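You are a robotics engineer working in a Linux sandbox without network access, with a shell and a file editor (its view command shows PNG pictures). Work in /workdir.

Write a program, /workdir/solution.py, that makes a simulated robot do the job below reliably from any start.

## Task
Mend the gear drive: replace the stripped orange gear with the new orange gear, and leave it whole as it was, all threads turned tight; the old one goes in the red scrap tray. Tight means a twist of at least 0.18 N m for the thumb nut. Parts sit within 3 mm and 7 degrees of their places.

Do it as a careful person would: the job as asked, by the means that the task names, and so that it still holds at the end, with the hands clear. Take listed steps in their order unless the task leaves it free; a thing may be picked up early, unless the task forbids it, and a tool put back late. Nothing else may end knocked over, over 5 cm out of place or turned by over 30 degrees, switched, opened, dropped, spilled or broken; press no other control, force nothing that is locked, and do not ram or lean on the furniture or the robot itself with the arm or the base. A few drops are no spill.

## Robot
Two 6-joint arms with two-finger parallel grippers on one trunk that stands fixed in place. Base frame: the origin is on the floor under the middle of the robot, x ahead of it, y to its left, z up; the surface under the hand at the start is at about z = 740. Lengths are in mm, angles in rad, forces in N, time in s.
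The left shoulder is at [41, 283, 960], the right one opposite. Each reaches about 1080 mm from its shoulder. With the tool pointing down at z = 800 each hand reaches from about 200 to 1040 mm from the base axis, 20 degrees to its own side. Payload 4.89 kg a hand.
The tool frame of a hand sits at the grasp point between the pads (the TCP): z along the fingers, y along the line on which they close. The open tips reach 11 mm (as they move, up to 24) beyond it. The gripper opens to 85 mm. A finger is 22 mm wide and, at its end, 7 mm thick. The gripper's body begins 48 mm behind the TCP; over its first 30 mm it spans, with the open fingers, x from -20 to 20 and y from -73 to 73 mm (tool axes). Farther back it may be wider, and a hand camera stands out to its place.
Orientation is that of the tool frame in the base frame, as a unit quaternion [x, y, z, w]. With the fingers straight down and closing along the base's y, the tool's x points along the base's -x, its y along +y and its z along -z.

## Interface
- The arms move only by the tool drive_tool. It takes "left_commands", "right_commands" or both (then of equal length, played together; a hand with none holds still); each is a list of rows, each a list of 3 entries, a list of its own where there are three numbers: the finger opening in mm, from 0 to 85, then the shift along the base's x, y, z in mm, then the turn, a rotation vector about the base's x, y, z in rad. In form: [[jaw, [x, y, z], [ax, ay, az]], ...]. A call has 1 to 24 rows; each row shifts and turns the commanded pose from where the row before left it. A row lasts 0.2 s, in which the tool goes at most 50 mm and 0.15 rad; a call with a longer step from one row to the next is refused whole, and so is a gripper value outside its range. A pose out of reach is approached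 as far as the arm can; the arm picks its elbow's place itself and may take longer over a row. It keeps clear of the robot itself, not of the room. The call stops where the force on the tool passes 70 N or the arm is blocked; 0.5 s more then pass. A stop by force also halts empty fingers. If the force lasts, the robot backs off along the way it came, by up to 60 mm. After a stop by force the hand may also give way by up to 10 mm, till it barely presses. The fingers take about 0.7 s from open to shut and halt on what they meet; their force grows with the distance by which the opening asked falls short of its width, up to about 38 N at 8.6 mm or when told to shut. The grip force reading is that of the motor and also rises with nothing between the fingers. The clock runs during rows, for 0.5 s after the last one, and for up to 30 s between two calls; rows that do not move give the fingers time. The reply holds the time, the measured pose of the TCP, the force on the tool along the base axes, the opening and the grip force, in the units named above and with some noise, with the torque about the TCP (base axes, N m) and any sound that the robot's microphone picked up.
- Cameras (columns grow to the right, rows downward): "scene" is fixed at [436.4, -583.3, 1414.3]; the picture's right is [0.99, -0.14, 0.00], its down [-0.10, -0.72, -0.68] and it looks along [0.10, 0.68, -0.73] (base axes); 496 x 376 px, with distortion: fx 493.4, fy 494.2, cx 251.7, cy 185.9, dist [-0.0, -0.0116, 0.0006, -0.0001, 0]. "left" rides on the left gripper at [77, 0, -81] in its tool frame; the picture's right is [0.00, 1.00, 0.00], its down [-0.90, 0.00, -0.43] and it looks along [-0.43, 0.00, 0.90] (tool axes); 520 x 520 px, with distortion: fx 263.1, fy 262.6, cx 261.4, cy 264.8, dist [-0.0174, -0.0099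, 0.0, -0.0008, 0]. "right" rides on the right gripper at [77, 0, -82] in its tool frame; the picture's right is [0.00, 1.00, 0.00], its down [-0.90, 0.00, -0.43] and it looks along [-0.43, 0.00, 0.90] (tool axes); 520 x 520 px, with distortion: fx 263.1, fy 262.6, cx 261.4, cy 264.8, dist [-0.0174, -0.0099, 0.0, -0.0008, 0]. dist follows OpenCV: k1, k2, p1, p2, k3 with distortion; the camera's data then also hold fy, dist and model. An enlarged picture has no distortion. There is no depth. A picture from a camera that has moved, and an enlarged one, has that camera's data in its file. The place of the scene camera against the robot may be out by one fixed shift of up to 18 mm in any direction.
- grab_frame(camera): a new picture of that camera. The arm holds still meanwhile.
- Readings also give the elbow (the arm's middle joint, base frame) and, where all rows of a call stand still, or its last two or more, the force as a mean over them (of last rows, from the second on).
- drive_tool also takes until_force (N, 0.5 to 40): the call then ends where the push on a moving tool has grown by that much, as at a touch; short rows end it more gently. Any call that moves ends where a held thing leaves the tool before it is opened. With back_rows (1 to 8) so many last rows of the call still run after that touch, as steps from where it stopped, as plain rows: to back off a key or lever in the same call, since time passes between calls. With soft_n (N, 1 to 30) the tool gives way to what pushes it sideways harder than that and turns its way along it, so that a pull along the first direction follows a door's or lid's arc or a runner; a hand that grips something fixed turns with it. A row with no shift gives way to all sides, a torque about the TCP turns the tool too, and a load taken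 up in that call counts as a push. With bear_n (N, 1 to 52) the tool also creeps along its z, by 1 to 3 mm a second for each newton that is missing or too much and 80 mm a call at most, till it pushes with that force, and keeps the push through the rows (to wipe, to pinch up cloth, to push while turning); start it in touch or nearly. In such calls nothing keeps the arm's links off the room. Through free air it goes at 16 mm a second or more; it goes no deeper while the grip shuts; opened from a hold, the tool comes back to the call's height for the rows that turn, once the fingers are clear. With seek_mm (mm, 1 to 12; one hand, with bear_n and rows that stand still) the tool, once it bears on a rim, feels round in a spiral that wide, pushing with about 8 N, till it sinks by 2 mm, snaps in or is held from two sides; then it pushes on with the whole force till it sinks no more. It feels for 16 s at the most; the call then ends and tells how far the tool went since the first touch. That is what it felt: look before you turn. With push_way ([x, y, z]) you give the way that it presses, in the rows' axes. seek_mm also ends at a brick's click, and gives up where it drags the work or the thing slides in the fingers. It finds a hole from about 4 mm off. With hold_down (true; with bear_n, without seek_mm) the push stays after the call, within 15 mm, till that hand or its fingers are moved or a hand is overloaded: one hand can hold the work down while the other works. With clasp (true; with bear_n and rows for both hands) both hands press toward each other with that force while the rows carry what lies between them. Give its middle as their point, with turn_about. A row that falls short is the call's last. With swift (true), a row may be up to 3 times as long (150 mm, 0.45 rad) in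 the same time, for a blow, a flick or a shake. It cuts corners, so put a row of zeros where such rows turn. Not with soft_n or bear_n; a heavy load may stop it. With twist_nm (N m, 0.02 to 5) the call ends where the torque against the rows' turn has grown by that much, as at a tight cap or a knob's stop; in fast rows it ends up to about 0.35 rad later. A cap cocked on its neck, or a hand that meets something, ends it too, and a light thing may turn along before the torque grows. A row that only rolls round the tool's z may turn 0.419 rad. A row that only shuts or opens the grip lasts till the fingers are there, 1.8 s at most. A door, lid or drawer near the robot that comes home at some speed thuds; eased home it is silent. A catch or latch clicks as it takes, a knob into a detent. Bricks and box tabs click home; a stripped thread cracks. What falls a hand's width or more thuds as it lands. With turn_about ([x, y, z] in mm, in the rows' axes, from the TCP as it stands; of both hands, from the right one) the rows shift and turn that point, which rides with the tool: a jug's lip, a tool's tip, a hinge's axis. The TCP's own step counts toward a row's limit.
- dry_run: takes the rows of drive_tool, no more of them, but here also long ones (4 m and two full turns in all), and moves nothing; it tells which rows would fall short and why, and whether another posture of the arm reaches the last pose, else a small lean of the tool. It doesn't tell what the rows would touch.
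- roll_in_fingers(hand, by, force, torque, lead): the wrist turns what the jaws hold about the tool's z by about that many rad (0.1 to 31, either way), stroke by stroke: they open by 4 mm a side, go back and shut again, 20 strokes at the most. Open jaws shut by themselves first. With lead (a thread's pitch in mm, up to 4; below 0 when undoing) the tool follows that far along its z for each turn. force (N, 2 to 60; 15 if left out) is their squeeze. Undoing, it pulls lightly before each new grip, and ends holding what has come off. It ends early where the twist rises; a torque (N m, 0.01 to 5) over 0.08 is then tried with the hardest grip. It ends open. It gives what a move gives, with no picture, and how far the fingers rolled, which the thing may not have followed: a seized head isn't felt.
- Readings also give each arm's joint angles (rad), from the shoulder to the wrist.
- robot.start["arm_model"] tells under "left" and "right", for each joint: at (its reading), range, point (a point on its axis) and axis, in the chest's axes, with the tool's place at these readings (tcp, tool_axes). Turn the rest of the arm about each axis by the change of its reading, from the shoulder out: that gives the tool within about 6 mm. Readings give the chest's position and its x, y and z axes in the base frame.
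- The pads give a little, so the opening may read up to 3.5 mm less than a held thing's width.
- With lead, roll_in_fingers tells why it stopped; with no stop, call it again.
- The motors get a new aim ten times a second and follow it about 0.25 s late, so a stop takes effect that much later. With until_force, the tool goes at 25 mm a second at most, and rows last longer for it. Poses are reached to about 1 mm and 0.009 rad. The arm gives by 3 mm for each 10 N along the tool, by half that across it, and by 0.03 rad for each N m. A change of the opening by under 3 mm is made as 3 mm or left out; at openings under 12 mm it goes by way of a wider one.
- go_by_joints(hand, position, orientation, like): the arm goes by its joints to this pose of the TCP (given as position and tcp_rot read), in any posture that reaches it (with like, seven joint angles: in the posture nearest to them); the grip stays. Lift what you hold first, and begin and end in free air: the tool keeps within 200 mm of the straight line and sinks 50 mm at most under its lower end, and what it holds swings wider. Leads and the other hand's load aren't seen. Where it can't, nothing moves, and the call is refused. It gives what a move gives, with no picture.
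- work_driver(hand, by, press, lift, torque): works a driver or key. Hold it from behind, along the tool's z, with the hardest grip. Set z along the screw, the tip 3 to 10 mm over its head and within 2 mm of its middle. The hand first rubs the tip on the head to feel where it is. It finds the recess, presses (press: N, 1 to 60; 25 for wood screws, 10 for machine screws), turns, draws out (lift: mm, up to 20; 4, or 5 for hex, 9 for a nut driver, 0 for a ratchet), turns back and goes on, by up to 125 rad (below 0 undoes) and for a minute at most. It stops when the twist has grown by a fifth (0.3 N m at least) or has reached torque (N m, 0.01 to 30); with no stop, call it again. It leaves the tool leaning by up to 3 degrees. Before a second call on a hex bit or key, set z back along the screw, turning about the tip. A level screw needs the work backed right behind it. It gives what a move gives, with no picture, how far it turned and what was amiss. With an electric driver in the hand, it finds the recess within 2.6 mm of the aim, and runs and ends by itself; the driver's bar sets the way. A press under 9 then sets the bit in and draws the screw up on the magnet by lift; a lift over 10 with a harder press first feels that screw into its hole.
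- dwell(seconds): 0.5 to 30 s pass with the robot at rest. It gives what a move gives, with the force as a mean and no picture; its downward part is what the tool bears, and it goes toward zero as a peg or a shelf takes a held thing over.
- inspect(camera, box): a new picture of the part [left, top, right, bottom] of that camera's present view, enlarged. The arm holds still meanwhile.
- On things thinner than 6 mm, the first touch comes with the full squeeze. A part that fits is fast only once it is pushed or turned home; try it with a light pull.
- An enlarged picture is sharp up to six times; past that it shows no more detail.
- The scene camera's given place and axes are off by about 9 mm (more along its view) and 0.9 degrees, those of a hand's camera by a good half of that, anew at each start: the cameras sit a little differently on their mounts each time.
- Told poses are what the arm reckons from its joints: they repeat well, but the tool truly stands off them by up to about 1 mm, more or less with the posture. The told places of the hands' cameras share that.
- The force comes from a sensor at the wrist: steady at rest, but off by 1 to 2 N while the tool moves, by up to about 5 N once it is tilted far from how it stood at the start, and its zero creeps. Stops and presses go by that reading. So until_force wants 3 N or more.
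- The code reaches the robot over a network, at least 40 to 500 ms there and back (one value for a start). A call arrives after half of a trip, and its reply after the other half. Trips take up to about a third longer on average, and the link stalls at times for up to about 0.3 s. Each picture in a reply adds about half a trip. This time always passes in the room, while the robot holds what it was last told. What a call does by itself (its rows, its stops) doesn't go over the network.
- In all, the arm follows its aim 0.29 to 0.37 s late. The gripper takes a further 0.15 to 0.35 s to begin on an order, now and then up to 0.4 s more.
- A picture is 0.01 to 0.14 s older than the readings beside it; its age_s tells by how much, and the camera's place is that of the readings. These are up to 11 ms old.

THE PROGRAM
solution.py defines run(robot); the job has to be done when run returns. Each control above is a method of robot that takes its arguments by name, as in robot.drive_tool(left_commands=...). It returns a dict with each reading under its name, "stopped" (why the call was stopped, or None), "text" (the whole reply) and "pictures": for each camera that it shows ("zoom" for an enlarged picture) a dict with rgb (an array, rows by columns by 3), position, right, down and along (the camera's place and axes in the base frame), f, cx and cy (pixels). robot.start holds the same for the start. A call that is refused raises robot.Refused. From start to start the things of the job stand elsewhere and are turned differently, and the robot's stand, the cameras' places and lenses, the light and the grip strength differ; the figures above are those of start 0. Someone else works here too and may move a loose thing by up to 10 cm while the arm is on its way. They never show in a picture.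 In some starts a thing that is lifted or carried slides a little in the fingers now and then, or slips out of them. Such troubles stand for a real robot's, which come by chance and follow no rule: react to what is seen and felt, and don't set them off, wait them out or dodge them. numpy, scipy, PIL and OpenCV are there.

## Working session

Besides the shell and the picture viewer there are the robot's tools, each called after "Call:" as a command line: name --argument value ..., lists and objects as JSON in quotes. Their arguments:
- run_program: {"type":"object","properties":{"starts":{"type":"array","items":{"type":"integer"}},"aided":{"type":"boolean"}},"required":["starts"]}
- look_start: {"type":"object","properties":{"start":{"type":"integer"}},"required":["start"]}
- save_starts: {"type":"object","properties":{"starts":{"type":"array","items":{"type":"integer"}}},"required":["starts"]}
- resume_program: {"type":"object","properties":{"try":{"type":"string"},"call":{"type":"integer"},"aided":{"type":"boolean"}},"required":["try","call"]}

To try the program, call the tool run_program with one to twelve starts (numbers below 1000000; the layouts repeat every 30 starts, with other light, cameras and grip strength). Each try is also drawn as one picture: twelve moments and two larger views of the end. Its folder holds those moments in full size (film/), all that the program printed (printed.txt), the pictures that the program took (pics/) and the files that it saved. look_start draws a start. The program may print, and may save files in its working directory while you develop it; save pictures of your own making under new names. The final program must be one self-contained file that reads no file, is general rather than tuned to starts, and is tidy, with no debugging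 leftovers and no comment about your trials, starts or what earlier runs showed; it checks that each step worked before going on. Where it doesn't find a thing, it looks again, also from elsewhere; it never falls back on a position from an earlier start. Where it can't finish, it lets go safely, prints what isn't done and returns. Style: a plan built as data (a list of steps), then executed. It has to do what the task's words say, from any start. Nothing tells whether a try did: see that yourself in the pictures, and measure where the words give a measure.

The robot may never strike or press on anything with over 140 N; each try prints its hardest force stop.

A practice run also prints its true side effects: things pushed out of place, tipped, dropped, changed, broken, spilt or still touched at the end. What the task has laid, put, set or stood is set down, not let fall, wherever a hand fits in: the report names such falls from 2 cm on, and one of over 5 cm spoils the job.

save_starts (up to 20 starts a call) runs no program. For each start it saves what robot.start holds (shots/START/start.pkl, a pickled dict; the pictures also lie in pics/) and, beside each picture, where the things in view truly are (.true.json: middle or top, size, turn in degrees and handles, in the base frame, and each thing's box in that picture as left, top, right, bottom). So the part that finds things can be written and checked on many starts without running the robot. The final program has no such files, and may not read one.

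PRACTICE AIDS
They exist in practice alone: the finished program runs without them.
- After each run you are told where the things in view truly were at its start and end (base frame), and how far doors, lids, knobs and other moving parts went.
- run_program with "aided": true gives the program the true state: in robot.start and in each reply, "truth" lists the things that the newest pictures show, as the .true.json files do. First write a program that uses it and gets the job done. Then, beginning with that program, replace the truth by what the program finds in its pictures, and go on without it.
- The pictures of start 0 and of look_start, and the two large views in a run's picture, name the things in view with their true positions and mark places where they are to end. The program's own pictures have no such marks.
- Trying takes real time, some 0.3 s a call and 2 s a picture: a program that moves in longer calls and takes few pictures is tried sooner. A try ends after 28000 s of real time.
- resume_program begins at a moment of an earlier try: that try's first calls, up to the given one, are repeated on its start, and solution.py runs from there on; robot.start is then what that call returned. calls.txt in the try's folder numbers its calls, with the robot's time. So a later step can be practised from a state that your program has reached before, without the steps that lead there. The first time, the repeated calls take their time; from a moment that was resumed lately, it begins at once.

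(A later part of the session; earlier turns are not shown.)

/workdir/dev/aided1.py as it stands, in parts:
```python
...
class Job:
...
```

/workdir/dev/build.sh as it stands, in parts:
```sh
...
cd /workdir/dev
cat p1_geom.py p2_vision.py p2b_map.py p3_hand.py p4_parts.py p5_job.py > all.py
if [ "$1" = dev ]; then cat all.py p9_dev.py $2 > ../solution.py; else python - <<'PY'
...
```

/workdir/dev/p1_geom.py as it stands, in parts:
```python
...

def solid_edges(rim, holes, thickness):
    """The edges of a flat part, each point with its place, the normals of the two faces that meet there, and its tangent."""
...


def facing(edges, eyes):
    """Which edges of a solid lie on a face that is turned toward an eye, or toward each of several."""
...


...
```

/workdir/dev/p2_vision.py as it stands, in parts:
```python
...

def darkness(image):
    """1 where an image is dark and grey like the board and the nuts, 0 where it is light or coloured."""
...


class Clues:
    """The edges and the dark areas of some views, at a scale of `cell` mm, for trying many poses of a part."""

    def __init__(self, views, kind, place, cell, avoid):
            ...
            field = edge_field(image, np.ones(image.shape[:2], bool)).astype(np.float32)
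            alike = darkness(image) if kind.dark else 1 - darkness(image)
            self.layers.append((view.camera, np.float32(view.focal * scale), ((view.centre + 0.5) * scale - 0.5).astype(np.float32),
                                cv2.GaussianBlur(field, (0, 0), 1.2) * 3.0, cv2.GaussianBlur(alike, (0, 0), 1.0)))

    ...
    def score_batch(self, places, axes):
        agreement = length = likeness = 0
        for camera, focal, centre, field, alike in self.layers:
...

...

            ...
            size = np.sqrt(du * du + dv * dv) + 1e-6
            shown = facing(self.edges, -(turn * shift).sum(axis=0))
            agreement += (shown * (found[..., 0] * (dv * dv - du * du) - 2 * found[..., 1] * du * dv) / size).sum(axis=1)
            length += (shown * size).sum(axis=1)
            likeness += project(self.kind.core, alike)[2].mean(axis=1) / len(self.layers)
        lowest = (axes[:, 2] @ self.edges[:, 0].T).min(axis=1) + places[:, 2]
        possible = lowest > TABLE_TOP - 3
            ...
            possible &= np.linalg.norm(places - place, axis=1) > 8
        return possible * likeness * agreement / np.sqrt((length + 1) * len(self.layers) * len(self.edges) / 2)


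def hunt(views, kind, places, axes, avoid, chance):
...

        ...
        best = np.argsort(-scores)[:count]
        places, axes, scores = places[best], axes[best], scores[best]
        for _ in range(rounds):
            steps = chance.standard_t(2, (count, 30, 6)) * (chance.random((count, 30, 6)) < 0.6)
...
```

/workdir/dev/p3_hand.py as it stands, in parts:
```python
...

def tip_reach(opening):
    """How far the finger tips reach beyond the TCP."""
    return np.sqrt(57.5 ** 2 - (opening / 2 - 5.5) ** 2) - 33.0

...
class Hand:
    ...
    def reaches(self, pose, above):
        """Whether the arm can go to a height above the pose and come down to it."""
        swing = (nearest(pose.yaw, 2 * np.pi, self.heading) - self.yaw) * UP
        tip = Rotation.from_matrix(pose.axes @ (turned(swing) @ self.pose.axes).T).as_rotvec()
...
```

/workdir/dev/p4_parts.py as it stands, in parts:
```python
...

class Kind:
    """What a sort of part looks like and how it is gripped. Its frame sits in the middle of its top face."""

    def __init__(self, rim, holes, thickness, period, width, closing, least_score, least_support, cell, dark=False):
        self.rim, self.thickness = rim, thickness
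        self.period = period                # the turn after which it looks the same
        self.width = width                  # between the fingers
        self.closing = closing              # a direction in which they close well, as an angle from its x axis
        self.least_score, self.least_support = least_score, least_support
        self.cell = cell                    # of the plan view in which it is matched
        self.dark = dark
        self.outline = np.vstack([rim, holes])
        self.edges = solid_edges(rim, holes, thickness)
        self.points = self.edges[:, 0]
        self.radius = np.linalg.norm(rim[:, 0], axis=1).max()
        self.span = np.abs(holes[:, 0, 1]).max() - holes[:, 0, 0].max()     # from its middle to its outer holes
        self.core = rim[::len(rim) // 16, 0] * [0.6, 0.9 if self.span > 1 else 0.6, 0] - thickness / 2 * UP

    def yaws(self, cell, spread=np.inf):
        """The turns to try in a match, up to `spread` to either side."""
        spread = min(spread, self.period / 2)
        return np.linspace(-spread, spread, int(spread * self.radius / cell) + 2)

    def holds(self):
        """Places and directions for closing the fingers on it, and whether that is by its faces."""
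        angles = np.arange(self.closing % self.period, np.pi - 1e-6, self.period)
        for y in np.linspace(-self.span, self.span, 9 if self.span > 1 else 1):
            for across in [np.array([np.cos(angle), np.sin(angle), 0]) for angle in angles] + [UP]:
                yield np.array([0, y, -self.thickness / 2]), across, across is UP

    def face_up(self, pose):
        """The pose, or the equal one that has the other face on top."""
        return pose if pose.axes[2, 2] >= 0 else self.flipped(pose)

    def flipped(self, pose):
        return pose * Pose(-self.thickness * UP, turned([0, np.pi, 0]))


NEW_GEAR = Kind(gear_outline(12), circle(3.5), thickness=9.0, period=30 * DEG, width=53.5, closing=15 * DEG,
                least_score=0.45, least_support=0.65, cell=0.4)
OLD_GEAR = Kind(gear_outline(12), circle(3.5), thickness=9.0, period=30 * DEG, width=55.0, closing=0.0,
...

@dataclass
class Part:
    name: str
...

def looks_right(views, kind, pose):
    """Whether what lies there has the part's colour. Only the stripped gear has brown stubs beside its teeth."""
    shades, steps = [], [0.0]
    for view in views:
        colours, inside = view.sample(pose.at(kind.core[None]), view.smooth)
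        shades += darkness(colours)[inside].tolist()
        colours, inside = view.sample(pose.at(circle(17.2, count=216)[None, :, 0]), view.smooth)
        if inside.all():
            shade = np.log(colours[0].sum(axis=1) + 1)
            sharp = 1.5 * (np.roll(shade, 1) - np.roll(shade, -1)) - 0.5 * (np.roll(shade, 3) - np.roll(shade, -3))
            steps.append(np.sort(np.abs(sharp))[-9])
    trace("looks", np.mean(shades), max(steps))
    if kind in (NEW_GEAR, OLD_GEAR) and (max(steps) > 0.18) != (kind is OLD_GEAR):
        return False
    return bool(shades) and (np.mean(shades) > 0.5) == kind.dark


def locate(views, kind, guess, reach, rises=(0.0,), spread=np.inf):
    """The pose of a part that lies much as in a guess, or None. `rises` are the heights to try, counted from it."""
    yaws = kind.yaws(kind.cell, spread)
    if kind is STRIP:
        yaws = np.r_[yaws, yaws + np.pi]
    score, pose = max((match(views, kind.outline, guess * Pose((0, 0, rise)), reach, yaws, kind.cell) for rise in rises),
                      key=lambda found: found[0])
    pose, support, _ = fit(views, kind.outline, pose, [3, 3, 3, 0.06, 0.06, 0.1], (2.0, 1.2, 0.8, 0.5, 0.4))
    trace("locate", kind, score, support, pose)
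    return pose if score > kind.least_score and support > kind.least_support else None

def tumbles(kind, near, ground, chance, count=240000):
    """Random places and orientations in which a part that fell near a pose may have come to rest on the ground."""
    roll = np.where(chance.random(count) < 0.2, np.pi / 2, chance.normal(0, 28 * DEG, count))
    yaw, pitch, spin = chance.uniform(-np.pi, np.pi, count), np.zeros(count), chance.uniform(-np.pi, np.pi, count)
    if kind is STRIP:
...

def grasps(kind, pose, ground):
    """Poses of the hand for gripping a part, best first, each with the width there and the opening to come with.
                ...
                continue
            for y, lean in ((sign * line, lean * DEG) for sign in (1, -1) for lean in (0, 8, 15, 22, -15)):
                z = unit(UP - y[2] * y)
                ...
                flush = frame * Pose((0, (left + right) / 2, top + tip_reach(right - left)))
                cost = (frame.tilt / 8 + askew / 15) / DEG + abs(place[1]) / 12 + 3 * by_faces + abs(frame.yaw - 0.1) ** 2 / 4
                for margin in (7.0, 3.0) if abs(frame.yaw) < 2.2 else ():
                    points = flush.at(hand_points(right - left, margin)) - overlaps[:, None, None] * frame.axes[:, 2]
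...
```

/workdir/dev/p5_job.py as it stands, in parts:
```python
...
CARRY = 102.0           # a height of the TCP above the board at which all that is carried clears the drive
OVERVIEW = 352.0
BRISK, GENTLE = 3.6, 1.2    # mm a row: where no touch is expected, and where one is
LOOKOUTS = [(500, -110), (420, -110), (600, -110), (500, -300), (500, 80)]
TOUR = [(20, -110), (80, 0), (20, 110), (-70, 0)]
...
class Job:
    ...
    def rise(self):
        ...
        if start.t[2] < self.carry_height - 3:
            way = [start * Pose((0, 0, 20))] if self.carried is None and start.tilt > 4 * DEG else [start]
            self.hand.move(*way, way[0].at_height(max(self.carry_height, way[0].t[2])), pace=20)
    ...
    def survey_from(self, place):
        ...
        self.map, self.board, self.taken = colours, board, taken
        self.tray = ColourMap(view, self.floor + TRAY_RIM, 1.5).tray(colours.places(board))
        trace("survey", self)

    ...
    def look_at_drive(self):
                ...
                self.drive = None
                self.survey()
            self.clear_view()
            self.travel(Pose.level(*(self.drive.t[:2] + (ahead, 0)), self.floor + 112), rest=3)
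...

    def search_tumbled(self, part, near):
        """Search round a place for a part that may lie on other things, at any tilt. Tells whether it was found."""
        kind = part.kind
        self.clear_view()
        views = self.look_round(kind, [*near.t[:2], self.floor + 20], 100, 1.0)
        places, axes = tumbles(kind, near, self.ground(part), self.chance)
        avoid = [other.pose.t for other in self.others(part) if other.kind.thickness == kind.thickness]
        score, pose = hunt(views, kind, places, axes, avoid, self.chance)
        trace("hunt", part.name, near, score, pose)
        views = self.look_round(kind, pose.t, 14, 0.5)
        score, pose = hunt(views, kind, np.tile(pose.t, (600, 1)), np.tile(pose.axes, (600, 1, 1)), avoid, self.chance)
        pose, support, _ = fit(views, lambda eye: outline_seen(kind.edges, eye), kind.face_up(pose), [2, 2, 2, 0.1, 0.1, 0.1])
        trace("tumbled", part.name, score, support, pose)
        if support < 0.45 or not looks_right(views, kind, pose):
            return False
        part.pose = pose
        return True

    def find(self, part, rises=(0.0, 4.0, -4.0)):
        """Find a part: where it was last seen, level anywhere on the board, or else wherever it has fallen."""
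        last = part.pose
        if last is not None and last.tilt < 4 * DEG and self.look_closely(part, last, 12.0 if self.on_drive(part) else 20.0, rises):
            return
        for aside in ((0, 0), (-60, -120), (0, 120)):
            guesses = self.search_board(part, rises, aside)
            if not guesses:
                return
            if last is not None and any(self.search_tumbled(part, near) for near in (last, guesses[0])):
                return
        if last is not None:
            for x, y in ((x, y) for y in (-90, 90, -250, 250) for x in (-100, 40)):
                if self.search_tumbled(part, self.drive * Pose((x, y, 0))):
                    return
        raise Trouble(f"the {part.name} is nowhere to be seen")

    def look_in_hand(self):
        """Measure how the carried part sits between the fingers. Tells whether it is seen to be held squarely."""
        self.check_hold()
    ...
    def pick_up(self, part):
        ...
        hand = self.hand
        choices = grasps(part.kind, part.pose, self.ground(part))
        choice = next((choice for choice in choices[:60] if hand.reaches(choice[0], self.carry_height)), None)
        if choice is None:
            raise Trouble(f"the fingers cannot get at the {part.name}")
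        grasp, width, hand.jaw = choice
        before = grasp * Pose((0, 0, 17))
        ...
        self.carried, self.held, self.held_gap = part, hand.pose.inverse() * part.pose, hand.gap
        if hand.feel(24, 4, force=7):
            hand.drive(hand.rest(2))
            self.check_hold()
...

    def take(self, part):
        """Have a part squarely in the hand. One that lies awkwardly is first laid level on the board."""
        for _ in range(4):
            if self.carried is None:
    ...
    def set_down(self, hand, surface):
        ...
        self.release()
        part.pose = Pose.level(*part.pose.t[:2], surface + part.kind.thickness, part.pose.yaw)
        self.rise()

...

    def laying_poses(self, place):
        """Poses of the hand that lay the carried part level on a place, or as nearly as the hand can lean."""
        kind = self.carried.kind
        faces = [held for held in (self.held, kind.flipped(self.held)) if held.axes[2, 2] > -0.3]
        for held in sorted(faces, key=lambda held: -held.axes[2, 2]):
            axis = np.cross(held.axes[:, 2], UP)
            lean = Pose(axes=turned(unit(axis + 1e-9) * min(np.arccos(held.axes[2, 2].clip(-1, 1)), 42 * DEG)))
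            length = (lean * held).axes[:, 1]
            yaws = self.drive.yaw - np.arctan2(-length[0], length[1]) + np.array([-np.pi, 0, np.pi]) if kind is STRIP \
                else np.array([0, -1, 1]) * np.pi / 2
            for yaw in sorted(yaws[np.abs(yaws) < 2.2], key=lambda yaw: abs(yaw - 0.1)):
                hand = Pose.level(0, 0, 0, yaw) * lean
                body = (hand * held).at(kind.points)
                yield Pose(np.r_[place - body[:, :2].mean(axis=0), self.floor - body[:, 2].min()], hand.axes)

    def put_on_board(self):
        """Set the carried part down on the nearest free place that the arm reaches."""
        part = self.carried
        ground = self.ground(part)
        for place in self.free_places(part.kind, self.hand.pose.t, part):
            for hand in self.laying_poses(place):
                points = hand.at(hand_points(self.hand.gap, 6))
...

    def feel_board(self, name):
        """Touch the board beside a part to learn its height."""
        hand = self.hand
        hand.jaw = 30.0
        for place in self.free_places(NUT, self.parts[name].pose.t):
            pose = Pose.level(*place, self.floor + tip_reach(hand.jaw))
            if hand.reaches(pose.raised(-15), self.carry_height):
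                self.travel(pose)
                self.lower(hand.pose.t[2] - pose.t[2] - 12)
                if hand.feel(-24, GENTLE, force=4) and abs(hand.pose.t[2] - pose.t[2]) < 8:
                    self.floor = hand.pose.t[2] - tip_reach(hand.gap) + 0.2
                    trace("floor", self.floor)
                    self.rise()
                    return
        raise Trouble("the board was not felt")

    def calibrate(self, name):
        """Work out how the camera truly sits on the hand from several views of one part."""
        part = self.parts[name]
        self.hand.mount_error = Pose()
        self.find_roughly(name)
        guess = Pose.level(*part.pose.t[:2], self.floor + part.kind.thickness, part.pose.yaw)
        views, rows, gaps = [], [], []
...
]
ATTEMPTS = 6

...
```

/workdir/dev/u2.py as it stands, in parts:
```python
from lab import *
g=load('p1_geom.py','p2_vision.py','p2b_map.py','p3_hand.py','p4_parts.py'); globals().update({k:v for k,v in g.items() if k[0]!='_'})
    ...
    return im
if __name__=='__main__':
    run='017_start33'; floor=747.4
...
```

```bash
cd /workdir/dev; python - <<'E'
def sub(f,a,b,n=1):
    s=open(f).read(); assert s.count(a)>=1,(f,a); assert n!=1 or s.count(a)==1,(f,a,s.count(a)); open(f,'w').write(s.replace(a,b))
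def block(f,a,b,new):
    s=open(f).read(); i=s.index(a); j=s.index(b,i) if b else len(s); open(f,'w').write(s[:i]+new+s[j:])

block('p1_geom.py','def solid_edges(','def facing(','''def face_edges(shape, z, way, walled):
    """The edges of a solid's face that looks up (1) or down (-1), with or without a wall that can be seen.

    Each point comes with its place, the normals of the two faces that meet there, and its tangent.
    """
    places, normals, tangents = shape.transpose(1, 0, 2)
    return np.stack([places + z * UP, 0 * places + way * UP, walled * normals, tangents], axis=1)


''')
block('p2_vision.py','def darkness(','class Clues','''def is_dark(image):
    """Where an image is dark and grey like the board and the nuts."""
    value = image.max(axis=-1)
    return (value < 150) & (np.ptp(image, axis=-1) < 0.35 * value + 4)


def is_wooden(image):
    red, green, blue = np.moveaxis(image, -1, 0)
    return (green > 0.62 * red) & (green < 1.05 * red) & (blue < 0.8 * red) & (red > 70)


def is_orange(image):
    """Where an image is orange; that pales where it is very bright."""
    red, green, blue = np.moveaxis(image, -1, 0)
    return (green < red * (0.665 + 0.1 * np.clip((red - 225) / 30, 0, 1))) & (green - blue > 0.2 * red) & (red > 70)


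''')
sub('p2_vision.py','''"""The edges and the dark areas of some views,''','''"""The edges and the colours of some views,''')
sub('p2_vision.py','''            alike = darkness(image) if kind.dark else 1 - darkness(image)
''','''            alike = kind.colour(image).astype(np.float32)
''')
sub('p2_vision.py','agreement = length = likeness = 0','agreement = length = likeness = weights = 0')
sub('p2_vision.py','''            shown = facing(self.edges, -(turn * shift).sum(axis=0))
''','''            eyes = -(turn * shift).sum(axis=0)
            shown = facing(self.edges, eyes)
''')
sub('p2_vision.py','''            likeness += project(self.kind.core, alike)[2].mean(axis=1) / len(self.layers)
''','''            weight = 0.05 + np.abs(unit(eyes)[:, 2])
            likeness += weight * project(self.kind.core, alike)[2].mean(axis=1)
            weights += weight
''')
sub('p2_vision.py','return possible * likeness * agreement /','return possible * likeness / weights * agreement /')

block('p4_parts.py','class Kind:','@dataclass\nclass Part','''class Kind:
    """What a sort of part looks like and how it is gripped. Its frame sits in the middle of its top face."""

    def __init__(self, rim, holes, thickness, colour, period, width, closing, least_score, least_support, cell,
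                 collar=(0.0, 0.0)):
        self.rim, self.thickness, self.colour = rim, thickness, colour
        self.period = period                # the turn after which it looks the same
        self.width = width                  # between the fingers
        self.closing = closing              # a direction in which they close well, as an angle from its x axis
        self.least_score, self.least_support = least_score, least_support
        self.cell = cell                    # of the plan view in which it is matched
        radius, height = collar             # of a ring under it, which gives it a right way up
        self.rim_height = thickness - height
        self.ups = [UP] if height else [UP, -UP]
        self.outline = np.vstack([rim, holes])
        self.underside = np.vstack([holes, circle(radius, count=36)]) if height else holes
        self.edges = np.vstack([face_edges(rim, 0, 1, True), face_edges(holes, 0, 1, False),
                                face_edges(rim, -self.rim_height, -1, True), face_edges(self.underside, -thickness, -1, False)])
        self.points = self.edges[:, 0]
        self.radius = np.linalg.norm(rim[:, 0], axis=1).max()
        self.span = np.abs(holes[:, 0, 1]).max() - holes[:, 0, 0].max()     # from its middle to its outer holes
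        self.core = rim[::len(rim) // 16, 0] * ([0.6, 0.9, 0] if self.span > 1 else 0.45) - self.rim_height / 2 * UP

    def yaws(self, cell, spread=np.inf):
        """The turns to try in a match, up to `spread` to either side."""
        spread = min(spread, self.period / 2)
        return np.linspace(-spread, spread, int(spread * self.radius / cell) + 2)

    def holds(self):
        """Places and directions for closing the fingers on it, and whether that is by its faces."""
        angles = np.arange(self.closing % self.period, np.pi - 1e-6, self.period)
        for y in np.linspace(-self.span, self.span, 9 if self.span > 1 else 1):
            for across in [np.array([np.cos(angle), np.sin(angle), 0]) for angle in angles] + [UP]:
                yield np.array([0, y, -self.rim_height / 2]), across, across is UP

    def flipped(self, pose):
        return pose * Pose(-self.rim_height * UP, turned([0, np.pi, 0]))

    def face_up(self, pose):
        """Of a pose and an equal one with the other face on top, the more upright."""
        return self.flipped(pose) if pose.axes[2, 2] < 0 and len(self.ups) == 2 else pose


NEW_GEAR = Kind(gear_outline(12), circle(3.5), 9.0, is_orange, period=30 * DEG, width=53.5, closing=15 * DEG,
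                least_score=0.45, least_support=0.65, cell=0.4)
OLD_GEAR = Kind(gear_outline(12), circle(3.5), 9.0, is_orange, period=30 * DEG, width=55.0, closing=0.0,
                least_score=0.28, least_support=0.55, cell=0.4)
NUT = Kind(polygon(circle(14, count=10)[:, 0, :2]), circle(3.33, count=36), 15.0, is_dark, period=36 * DEG, width=26.5,
           closing=94.5 * DEG, least_score=0.42, least_support=0.6, cell=0.35, collar=(7.0, 4.0))
STRIP = Kind(rectangle(10, 106, spacing=3), np.vstack([circle(3.75, y) for y in (*STUDS, BLUE_PEG, ORANGE_PEG, GREEN_PEG)]),
             5.0, is_wooden, period=360 * DEG, width=20.0, closing=0.0, least_score=0.55, least_support=0.6, cell=0.6)


''')
block('p4_parts.py','def looks_right(','def locate(','''def looks_right(views, kind, pose):
    """Whether what lies level there is that kind of part, the right way up.

    It must have the colour. Only the stripped gear has brown stubs beside its teeth, and a nut shows no collar.
    """
    alike, steps = [False], [0.0]
    for view in views:
        colours, inside = view.sample(pose.at(kind.core[None]), view.smooth)
        alike += kind.colour(colours)[inside].tolist()
        colours, inside = view.sample(pose.at(circle(17.2, count=216)[None, :, 0]), view.smooth)
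        if inside.all():
            shade = np.log(colours[0].sum(axis=1) + 1)
            sharp = 1.5 * (np.roll(shade, 1) - np.roll(shade, -1)) - 0.5 * (np.roll(shade, 3) - np.roll(shade, -3))
            steps.append(np.sort(np.abs(sharp))[-9])
    trace("looks", np.mean(alike), max(steps))
    if kind in (NEW_GEAR, OLD_GEAR) and (max(steps) > 0.18) != (kind is OLD_GEAR):
        return False
    if kind is NUT:
        rim = fit(views, kind.rim, pose, [2, 2, 3, 0.03, 0.03, 0.1])[0]
        collar = fit(views, kind.underside, rim.raised(kind.thickness - kind.rim_height), [0.3, 0.3, 0.3, FIXED, FIXED, FIXED])[1]
        trace("collar", collar)
        if collar > 0.45:
            return False
    return np.mean(alike) > 0.4


''')
sub('p4_parts.py','''    roll = np.where(chance.random(count) < 0.2, np.pi / 2, chance.normal(0, 28 * DEG, count))
''','''    roll = np.where(chance.random(count) < 0.2, np.pi / 2, chance.normal(0, 28 * DEG, count)) + np.pi * (np.arange(count) % 2)
''')
sub('p4_parts.py','''def grasps(kind, pose, ground):''','''def way_out(points, ground, margin):
    """The shortest level shift that brings points from under all that is higher, and a margin away from it."""
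    for shift in (distance * way for distance in range(0, 100, 3) for way in circle(1, count=16)[:, 1]):
        if (ground(points + shift, margin) < points[:, 2]).all():
            return shift
    return np.zeros(3)


def righting(kind, held):
    """The lean of the hand that turns a held part as nearly upright as it can, and the tilt that is left."""
    def toward(up):
        axis, angle = unit(np.cross(up, UP) + 1e-9), np.arccos(np.clip(up[2], -1, 1))
        lean = min(angle, MOST_LEAN, MOST_CAMERA_DIP / max(-axis[1], 1e-3))
        return axis * lean, angle - lean
    return min((toward(held.axes @ up) for up in kind.ups), key=lambda way: way[1])


def grasps(kind, pose, ground):''')
sub('p4_parts.py','for lean in (0, 8, 15, 22, -15)):','for lean in (0, 8, 15, 22, 40, -15, -28)):')
sub('p4_parts.py','''                cost = (frame.tilt / 8 + askew / 15) / DEG + abs(place[1]) / 12 + 3 * by_faces + abs(frame.yaw - 0.1) ** 2 / 4
''','''                cost = (frame.tilt / 8 + askew / 15 + righting(kind, frame.inverse() * pose)[1] / 3) / DEG
                cost += abs(place[1]) / 12 + 3 * by_faces + abs(frame.yaw - 0.1) ** 2 / 4
''')
sub('p3_hand.py','''

def tip_reach(''','''MOST_LEAN, MOST_CAMERA_DIP = 58 * DEG, 28 * DEG     # of the hand near the board: any way, and toward its camera


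def tip_reach(''')
sub('p3_hand.py','''        """Whether the arm can go to a height above the pose and come down to it."""
''','''        """Whether the arm can go to a height above the pose and come down to it, with its wrist well off the board."""
        outward, _, upward = pose.axes[:, 2] @ turned(self.heading * UP)
        if 242 * upward + 100 * outward / np.hypot(outward, upward) < 105:
            return False
''')

# ---- job
sub('p5_job.py','''        self.tray = ColourMap(view, self.floor + TRAY_RIM, 1.5).tray(colours.places(board))
''','''        self.tray = ColourMap(view, self.floor + TRAY_RIM, 1.5).tray(colours.places(board)) or self.tray
''')
block('p5_job.py','    def search_tumbled(','    def look_in_hand(','''    def search_tumbled(self, part, near):
        """Search round a place for a part that may lie on other things, at any tilt. Tells whether it was found."""
        kind = part.kind
        self.clear_view()
        avoid = [other.pose.t for other in self.others(part) if other.kind.thickness == kind.thickness]
        views = self.look_round(kind, [*near.t[:2], self.floor + 20], 100, 1.0)
        score, pose = hunt(views, kind, *tumbles(kind, near, self.ground(part), self.chance), avoid, self.chance)
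        trace("hunt", part.name, near, score, pose)
        views = self.look_round(kind, pose.t, 14, 0.5)
        score, pose = max((hunt(views, kind, np.tile(guess.t, (300, 1)), np.tile(guess.axes, (300, 1, 1)), avoid, self.chance)
                           for guess in (pose, kind.flipped(pose))), key=lambda found: found[0])
        pose, support, _ = fit(views, lambda eye: outline_seen(kind.edges, eye), kind.face_up(pose), [2, 2, 2, 0.1, 0.1, 0.1])
        trace("tumbled", part.name, score, support, pose)
        if score > 0.4 and support > 0.3:
            part.pose = pose
        return part.pose is pose

    def find(self, part, rises=(0.0, 4.0, -4.0)):
        """Find a part: where it was last seen, level anywhere on the board, or else wherever it has fallen."""
        last = part.pose
        if last is not None:
            reach = 12.0 if self.on_drive(part) else 20.0
            if self.look_closely(part, last, reach, rises) if last.tilt < LEVEL else self.search_tumbled(part, last):
                return
        for aside in ((0, 0), (-60, -120), (0, 120)):
            guesses = self.search_board(part, rises, aside)
            if not guesses:
                return
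            if last is not None and any(self.search_tumbled(part, near) for near in (last, guesses[0])):
                return
        if last is not None:
            for x, y in ((x, y) for y in (-90, 90, -250, 250) for x in (-100, 40)):
                if self.search_tumbled(part, self.drive * Pose((x, y, 0))):
                    return
        raise Trouble(f"the {part.name} is nowhere to be seen")

''')
sub('p5_job.py','tilt > 4 * DEG','tilt > LEVEL',0)
sub('p5_job.py','tilt < 4 * DEG','tilt < LEVEL',0)
sub('p5_job.py','OVERVIEW = 352.0\n','OVERVIEW = 352.0\nLEVEL = 4 * DEG         # the most tilt of something that counts as level\n')
sub('p5_job.py','''        choices = grasps(part.kind, part.pose, self.ground(part))
''','''        ground = self.ground(part)
        choices = grasps(part.kind, part.pose, ground)
''')
sub('p5_job.py','''            raise Trouble(f"the fingers cannot get at the {part.name}")
''','''            self.drag_clear(part, ground)
            raise Trouble(f"the fingers could not get round the {part.name}")
''')
sub('p5_job.py','''        if hand.feel(24, 4, force=7):
''','''        shift = way_out(part.pose.at(part.kind.rim[:, 0]) + 12 * UP, ground, 0)
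        if shift.any():
            trace("way out", shift)
            hand.feel(np.linalg.norm(shift) + 4, 2, force=6, direction=unit(shift + UP))
        if hand.feel(24, 4, force=7):
''')
sub('p5_job.py','''    def take(self, part):''','''    def drag_clear(self, part, ground):
        """Draw a part away from what it lies against, with the shut finger tips on top of it."""
        hand, kind = self.hand, part.kind
        shift = way_out(part.pose.at(kind.rim[:, 0]) * [1, 1, 0] + (self.floor + TRAY_FLOOR + 1) * UP, ground, 14)
        spots = part.pose.at(np.vstack([kind.core * [0, 1, 1], kind.core, kind.core * [1.6, 1.6, 1]])) + kind.rim_height / 2 * UP
        hand.jaw = 0.0
        for spot in sorted(spots, key=lambda spot: np.linalg.norm(spot - part.pose.t)) if shift.any() else ():
            pose = Pose.level(*spot, self.drive.yaw + np.pi / 2).raised(tip_reach(0))
            points = pose.at(hand_points(0, 0))
            if (points[:, 2] > ground(points, 2)).all() and hand.reaches(pose.raised(-10), self.carry_height):
                self.travel(pose)
                self.lower(hand.pose.t[2] - pose.t[2] - 15)
                if hand.feel(-20, GENTLE, force=4):
                    shift = unit(shift) * min(np.linalg.norm(shift) + 5, 45)
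                    hand.play([[0.0, (shift / 20).tolist(), STILL]] * 20, bear_n=4)
                    part.pose = part.pose.nudged([*shift, 0, 0, 0])
                trace("dragged", part.name, pose, shift, hand.pose)
                return

    def take(self, part):''')
sub('p5_job.py','''        """Have a part squarely in the hand. One that lies awkwardly is first laid level on the board."""
        for _ in range(4):''','''        """Have a part squarely in the hand. One that lies awkwardly is first laid upright on the board."""
        for _ in range(5):''')
sub('p5_job.py','''        part.pose = Pose.level(*part.pose.t[:2], surface + part.kind.thickness, part.pose.yaw)
        self.rise()''','''        part.pose = part.kind.face_up(part.pose)
        if part.pose.tilt < 40 * DEG:
            part.pose = Pose.level(*part.pose.t[:2], surface + part.kind.thickness, part.pose.yaw)
        self.rise()''')
block('p5_job.py','    def laying_poses(','    def put_on_board(','''    def laying_poses(self, place):
        """Poses of the hand that lay the carried part upright on a place.

        A nut that is upside down is laid on its side if the hand can lean that far, and else as it is.
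        """
        kind = self.carried.kind
        lean, left = righting(kind, self.held)
        if left > 105 * DEG:
            lean, left = righting(kind, kind.flipped(self.held))
        lean = Pose(axes=turned(lean))
        length = (lean * self.held).axes[:, 1]
        yaws = self.drive.yaw - np.arctan2(-length[0], length[1]) + np.array([-np.pi, 0, np.pi]) if kind is STRIP \\
            else np.array([0.0, self.hand.heading - 1.4, self.hand.heading + 1.4])
        for yaw in sorted(yaws[np.abs(yaws) < 2.2], key=lambda yaw: abs(yaw - 0.1)):
            hand = Pose.level(0, 0, 0, yaw) * lean
            body = (hand * self.held).at(kind.points)
            yield Pose(np.r_[place - body[:, :2].mean(axis=0), self.floor - body[:, 2].min()], hand.axes)

''')
block('p5_job.py','    def feel_board(','    def calibrate(','''    def feel_board(self, name):
        """Touch the board beside a part to learn its height."""
        hand = self.hand
        hand.jaw = 30.0
        for place in self.free_places(NUT, self.parts[name].pose.t):
            pose = Pose.level(*place, self.floor + tip_reach(hand.jaw))
            if hand.reaches(pose.raised(-15), self.carry_height):
                self.travel(pose, rest=1)
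                colours = ColourMap(hand.whole_view(), self.floor, 2.0)
                if colours.read(colours.coloured(0, 181), pose.at(lattice(range(-20, 21, 2), range(-30, 31, 2), 0))).mean() > 0.02:
                    break
                self.lower(hand.pose.t[2] - pose.t[2] - 12)
                if hand.feel(-24, GENTLE, force=4) and abs(hand.pose.t[2] - pose.t[2]) < 7:
                    self.floor = hand.pose.t[2] - tip_reach(hand.gap) + 0.2
                    trace("floor", self.floor)
                    self.rise()
                    return
                break
        self.survey()
        raise Trouble("the bare board was not felt")

''')
sub('p5_job.py','''            self.survey()
        for _ in range(4):''','''            self.survey()
        for _ in range(6):''')
sub('p5_job.py','ATTEMPTS = 6','ATTEMPTS = 8')
sub('x_drop.py','''        rows = rows + self.hand.rest(8)
        for j in range(k, k + 4):
''','''        rows = (rows + self.hand.rest(8))[:k + 2] + self.hand.rest(4)
        for j in range(k, k + 4):
''')
E
./build.sh dev x_drop.py
cat > u4.py <<'E'
from u2 import *
import sys
def tours(run):
    L=open(f'/workdir/runs/{run}/trace.txt').read().split('\n'); floor=drive=None; true={}
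    for l in L:
        w=l.split()
        if len(w)<4: continue
        if w[2]=='floor': floor=float(w[3])
        if w[2]=='drive' and w[3][0]=='(': drive=pose_of(g,l[l.index('('):])
        if w[2]=='survey': sv=int(w[0]); tray=l[l.index('tray')+5:]
        if w[2]=='TRUE': true[w[4]]=' '.join(w[3:])
        if w[2] in('hunt','tumbled'):
            yield w[2],int(w[0]),' '.join(w[3:5]),l,floor,drive,sv,tray,true
def kind_of(name): return STRIP if 'strip' in name else NUT if 'nut' in name else OLD_GEAR if 'old' in name else NEW_GEAR
def ground_of(run,floor,drive,sv,tray,m):
    cm=ColourMap(view(g,run,sv,m),floor,2.0); board,taken=cm.board(); G=Ground(cm,board,floor)
    for b in drive_blocks(): G.add_block(drive.at(b))
    if tray[0]=='(':
        t=pose_of(g,tray); inner,outer=(cm.covered_by(t.at(rectangle(*TRAY_HALF+e)[:,0])) for e in (-7,2))
        G.add(outer,floor+4); G.add(outer&~inner,floor+24)
    return G
if __name__=='__main__':
  ims=[]
  for a in sys.argv[1:]:
    run,cs=a.split(':')[:2]; cs=[int(c) for c in cs.split(',')]; m=mount(g,run); other=a.split(':')[2:]
    for what,n,name,l,floor,drive,sv,tray,true in tours(run):
        if n not in cs: continue
        kind=kind_of(other[0] if other else name); views=[view(g,run,c,m) for c in (n-6,n-4,n-2,n)]; chance=np.random.default_rng(0)
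        G=ground_of(run,floor,drive,sv,tray,m)
        if 'nut' in name: G.add_block(drive.at(STRIP.points+[0,0,47]))
        near=pose_of(g,l[l.index('('):]); t=time.time()
        if what=='hunt': score,pose=hunt(views,kind,*tumbles(kind,near,G,chance),[],chance)
        else: score,pose=max((hunt(views,kind,np.tile(q.t,(300,1)),np.tile(q.axes,(300,1,1)),[],chance) for q in (near,kind.flipped(near))),key=lambda f:f[0])
        pose,support,_=fit(views,lambda eye:outline_seen(kind.edges,eye),kind.face_up(pose),[2,2,2,.1,.1,.1])
        print(run,what,n,name,other,'%.2f %.2f'%(score,support),fmt(pose),'tilt %.0f'%(np.arccos(pose.axes[2,2])/DEG),'%.0fs'%(time.time()-t),flush=True)
        ims.append(cv2.resize(draw(views[0],kind,pose),(400,400)))
  save(ims,4)
E
python u4.py 019_start60:252,268,309 019_start66:250,266,307 019_start64:360,416 019_start63:400,408,424 019_start62:230,238 019_start61:262,270
```

```text
1674 /workdir/solution.py
019_start60 hunt 252 old gear [] -0.00 0.11 (487.6 206.9 769.1 y-51.5 l11.5,-6.8) tilt 13 5s
019_start60 hunt 268 old gear [] 0.48 0.38 (545.3 -33.7 800.2 y27.9 l-10.3,3.0) tilt 11 5s
019_start60 hunt 309 old gear [] 0.41 0.36 (546.4 -34.7 794.2 y-0.4 l5.1,0.7) tilt 5 5s
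019_start66 hunt 250 old gear [] -0.00 0.18 (388.5 256.2 769.2 y-51.4 l9.7,-5.9) tilt 11 5s
019_start66 hunt 266 old gear [] 0.38 0.22 (463.3 -5.1 775.5 y-22.3 l20.4,71.8) tilt 75 5s
019_start66 hunt 307 old gear [] 0.39 0.22 (463.3 -5.0 775.4 y81.6 l22.1,71.2) tilt 75 5s
019_start64 hunt 360 old gear [] 0.52 0.34 (587.7 181.2 780.1 y45.4 l0.2,-0.5) tilt 1 5s
019_start64 hunt 416 old gear [] 0.54 0.36 (587.6 181.1 780.2 y-74.6 l0.4,-0.5) tilt 1 6s
019_start63 hunt 400 second nut [] 0.96 0.73 (495.9 -14.1 795.5 y-141.5 l5.9,-173.0) tilt 173 4sTraceback (most recent call last):
  File "/workdir/dev/u4.py", line 33, in <module>
    else: score,pose=max((hunt(views,kind,np.tile(q.t,(300,1)),np.tile(q.axes,(300,1,1)),[],chance) for q in (near,kind.flipped(near))),key=lambda f:f[0])
                     ~~~^^^^^^^^^^^^^^^^^^^^^^^^^^^^^^^^^^^^^^^^^^^^^^^^^^^^^^^^^^^^^^^^^^^^^^^^^^^^^^^^^^^^^^^^^^^^^^^^^^^^^^^^^^^^^^^^^^^^^^^^^^^^^^^^^^
  File "/workdir/dev/u4.py", line 33, in <genexpr>
    else: score,pose=max((hunt(views,kind,np.tile(q.t,(300,1)),np.tile(q.axes,(300,1,1)),[],chance) for q in (near,kind.flipped(near))),key=lambda f:f[0])
                          ~~~~^^^^^^^^^^^^^^^^^^^^^^^^^^^^^^^^^^^^^^^^^^^^^^^^^^^^^^^^^^^^^^^^^^^^^
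  File "<string>", line 361, in hunt
ValueError: operands could not be broadcast together with remapped shapes [original->remapped]: (600,30,3)->(600,newaxis,newaxis) (300,3,3)->(300,newaxis,newaxis)  and requested shape (30,3)
```

View /workdir/dev/t.png

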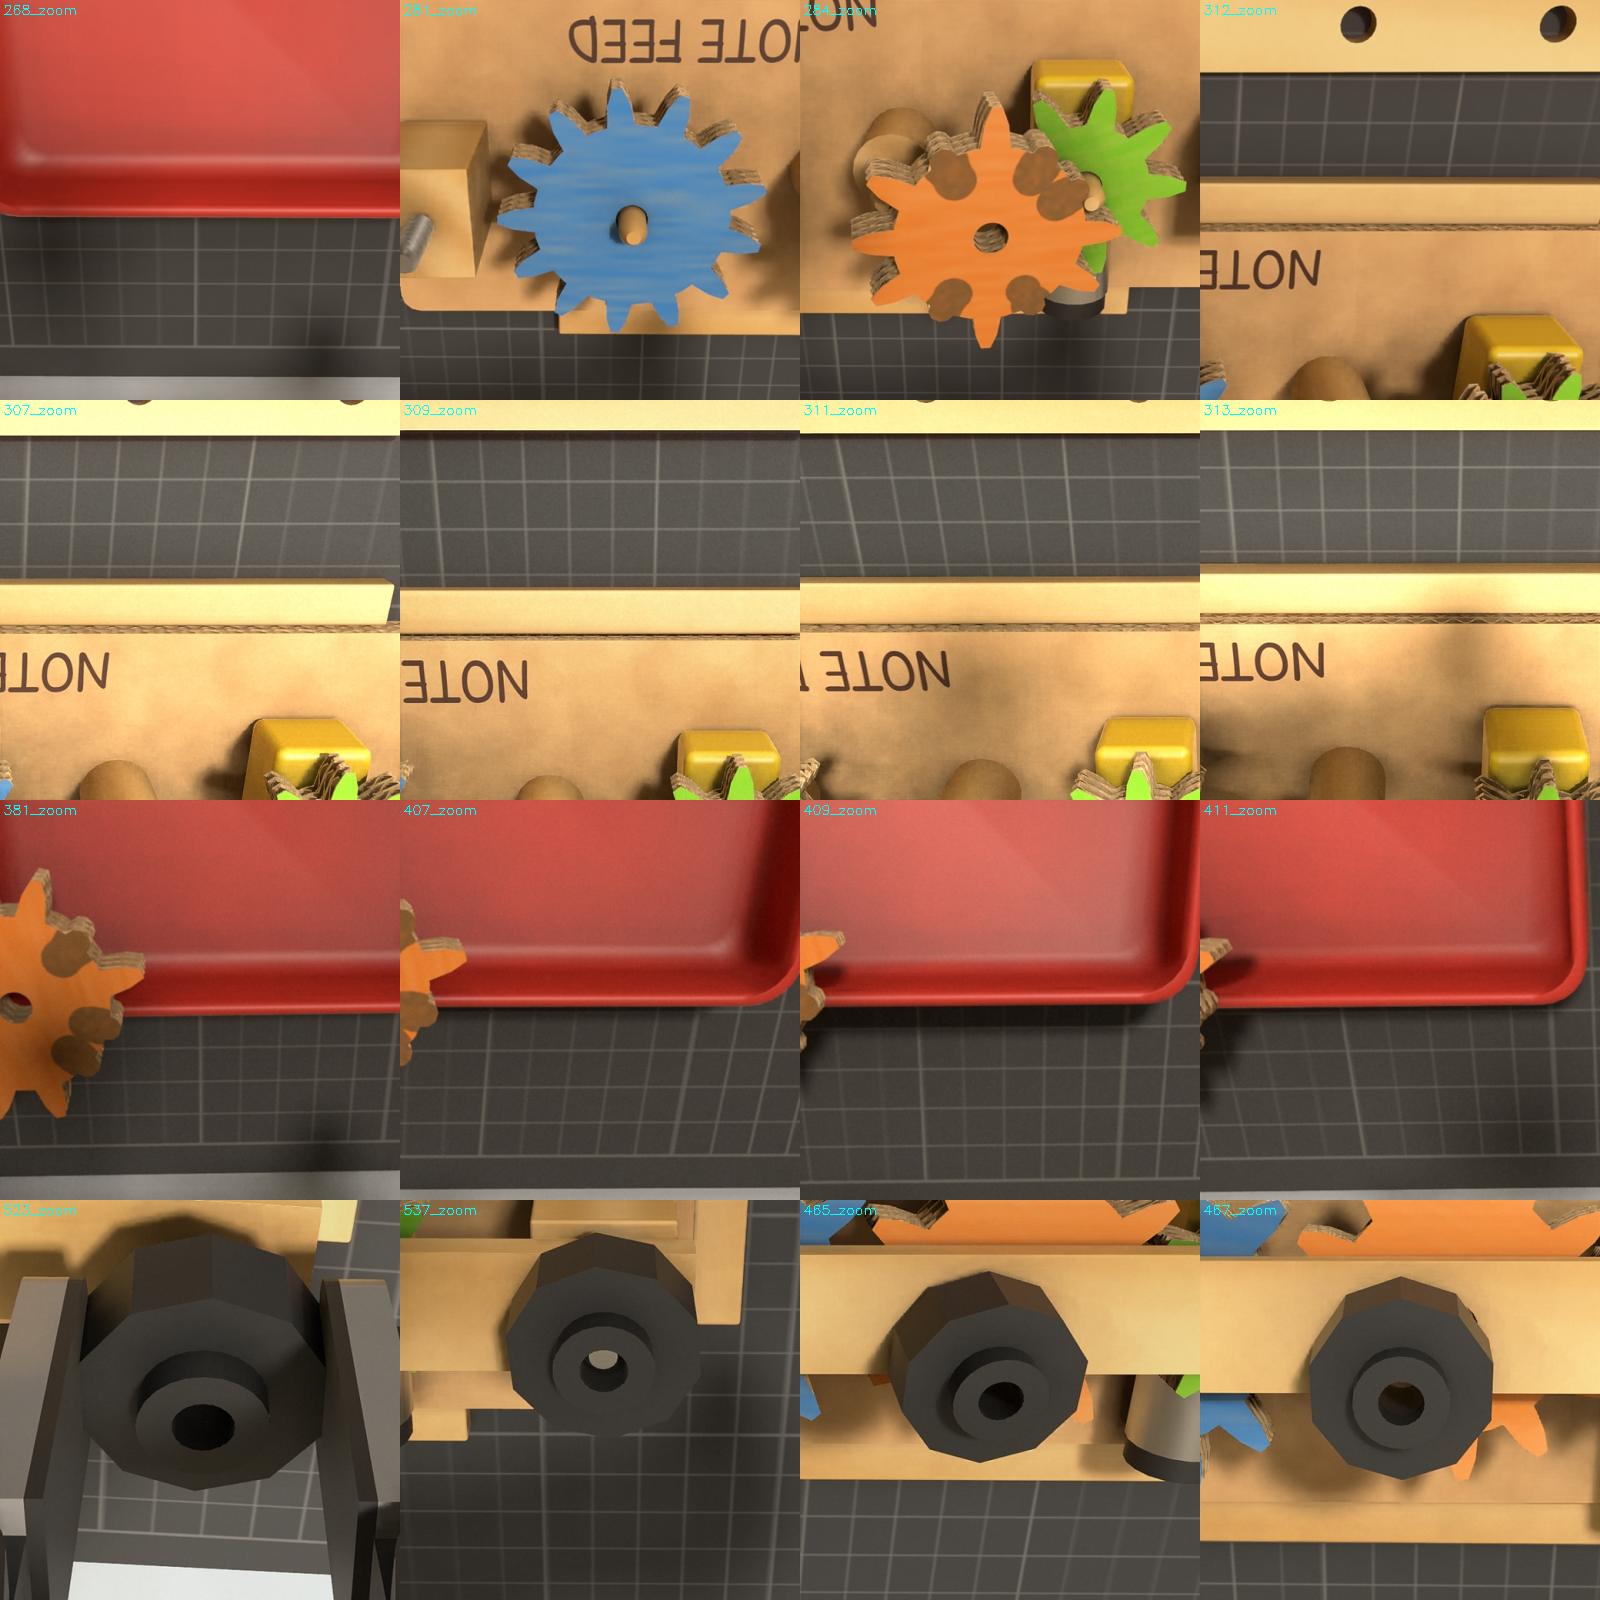

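```bash
cd /workdir/dev; cat > ed.py <<'E'
def sub(f,a,b,n=1):
    s=open(f).read(); assert s.count(a)>=1,(f,a); assert n!=1 or s.count(a)==1,(f,a,s.count(a)); open(f,'w').write(s.replace(a,b))
def block(f,a,b,new):
    s=open(f).read(); i=s.index(a); j=s.index(b,i) if b else len(s); open(f,'w').write(s[:i]+new+s[j:])
E
python - <<'E'
from ed import *
sub('p2_vision.py','''        places, axes, scores = places[best], axes[best], scores[best]
''','''        places, axes, scores, count = places[best], axes[best], scores[best], len(best)
''')
sub('p5_job.py','(300, 1','(100, 1',0)
sub('u4.py','(300,1','(100,1',0)
E
python u4.py  019_start66:266 019_start63:408,424,295,303 019_start62:230,238 019_start61:262,270 019_start60:252,268:nut 019_start66:266:nut 019_start64:360:nut  019_start60:252,268:strip 019_start63:400:strip
```

```text
019_start66 hunt 266 old gear [] 0.38 0.22 (463.3 -5.1 775.5 y-22.3 l20.4,71.8) tilt 75 6s
019_start63 hunt 295 strip (509.8 [] 0.81 0.55 (533.4 -24.5 781.8 y-86.1 l8.1,20.3) tilt 22 5s
019_start63 tumbled 303 strip 0.85 [] 0.85 0.69 (533.8 -24.4 781.9 y-86.1 l7.8,20.3) tilt 22 2s
019_start63 tumbled 408 second nut [] 0.87 0.65 (495.8 -14.1 795.7 y-72.5 l0.6,-173.1) tilt 173 1s
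019_start63 tumbled 424 second nut [] 0.87 0.84 (496.0 -14.1 795.4 y72.0 l1.5,-173.1) tilt 173 1s
019_start62 hunt 230 second nut [] 0.88 0.45 (488.4 88.8 754.4 y104.3 l-101.2,146.3) tilt 178 4s
019_start62 tumbled 238 second nut [] 0.99 0.79 (488.2 88.8 755.3 y-55.4 l-126.0,128.3) tilt 180 1s
019_start61 hunt 262 strip (388.3 [] 0.93 0.44 (433.2 -109.1 757.7 y0.1 l-0.0,-28.4) tilt 28 5s
019_start61 tumbled 270 strip 0.94 [] 0.89 0.53 (433.7 -108.9 757.7 y0.1 l-0.1,-30.6) tilt 31 2s
019_start60 hunt 252 old gear ['nut'] 0.73 0.23 (638.2 183.0 764.0 y-51.1 l1.4,-107.4) tilt 107 5s
019_start60 hunt 268 old gear ['nut'] 0.76 0.50 (491.7 -217.6 762.3 y31.7 l-0.7,0.2) tilt 1 5s
019_start66 hunt 266 old gear ['nut'] 0.78 0.66 (441.2 -175.4 761.9 y-113.1 l-0.1,-0.2) tilt 0 5s
019_start64 hunt 360 old gear ['nut'] 0.68 0.24 (639.9 187.7 757.5 y2.5 l0.3,-106.6) tilt 107 5s
019_start60 hunt 252 old gear ['strip'] 0.55 0.22 (714.0 111.0 771.6 y16.7 l-4.7,53.7) tilt 54 6s
019_start60 hunt 268 old gear ['strip'] 0.64 0.56 (452.3 -60.7 752.6 y0.3 l-0.0,1.8) tilt 2 5s
019_start63 hunt 400 second nut ['strip'] 0.78 0.55 (490.1 -10.7 794.9 y0.2 l0.1,-0.2) tilt 0 6s
```

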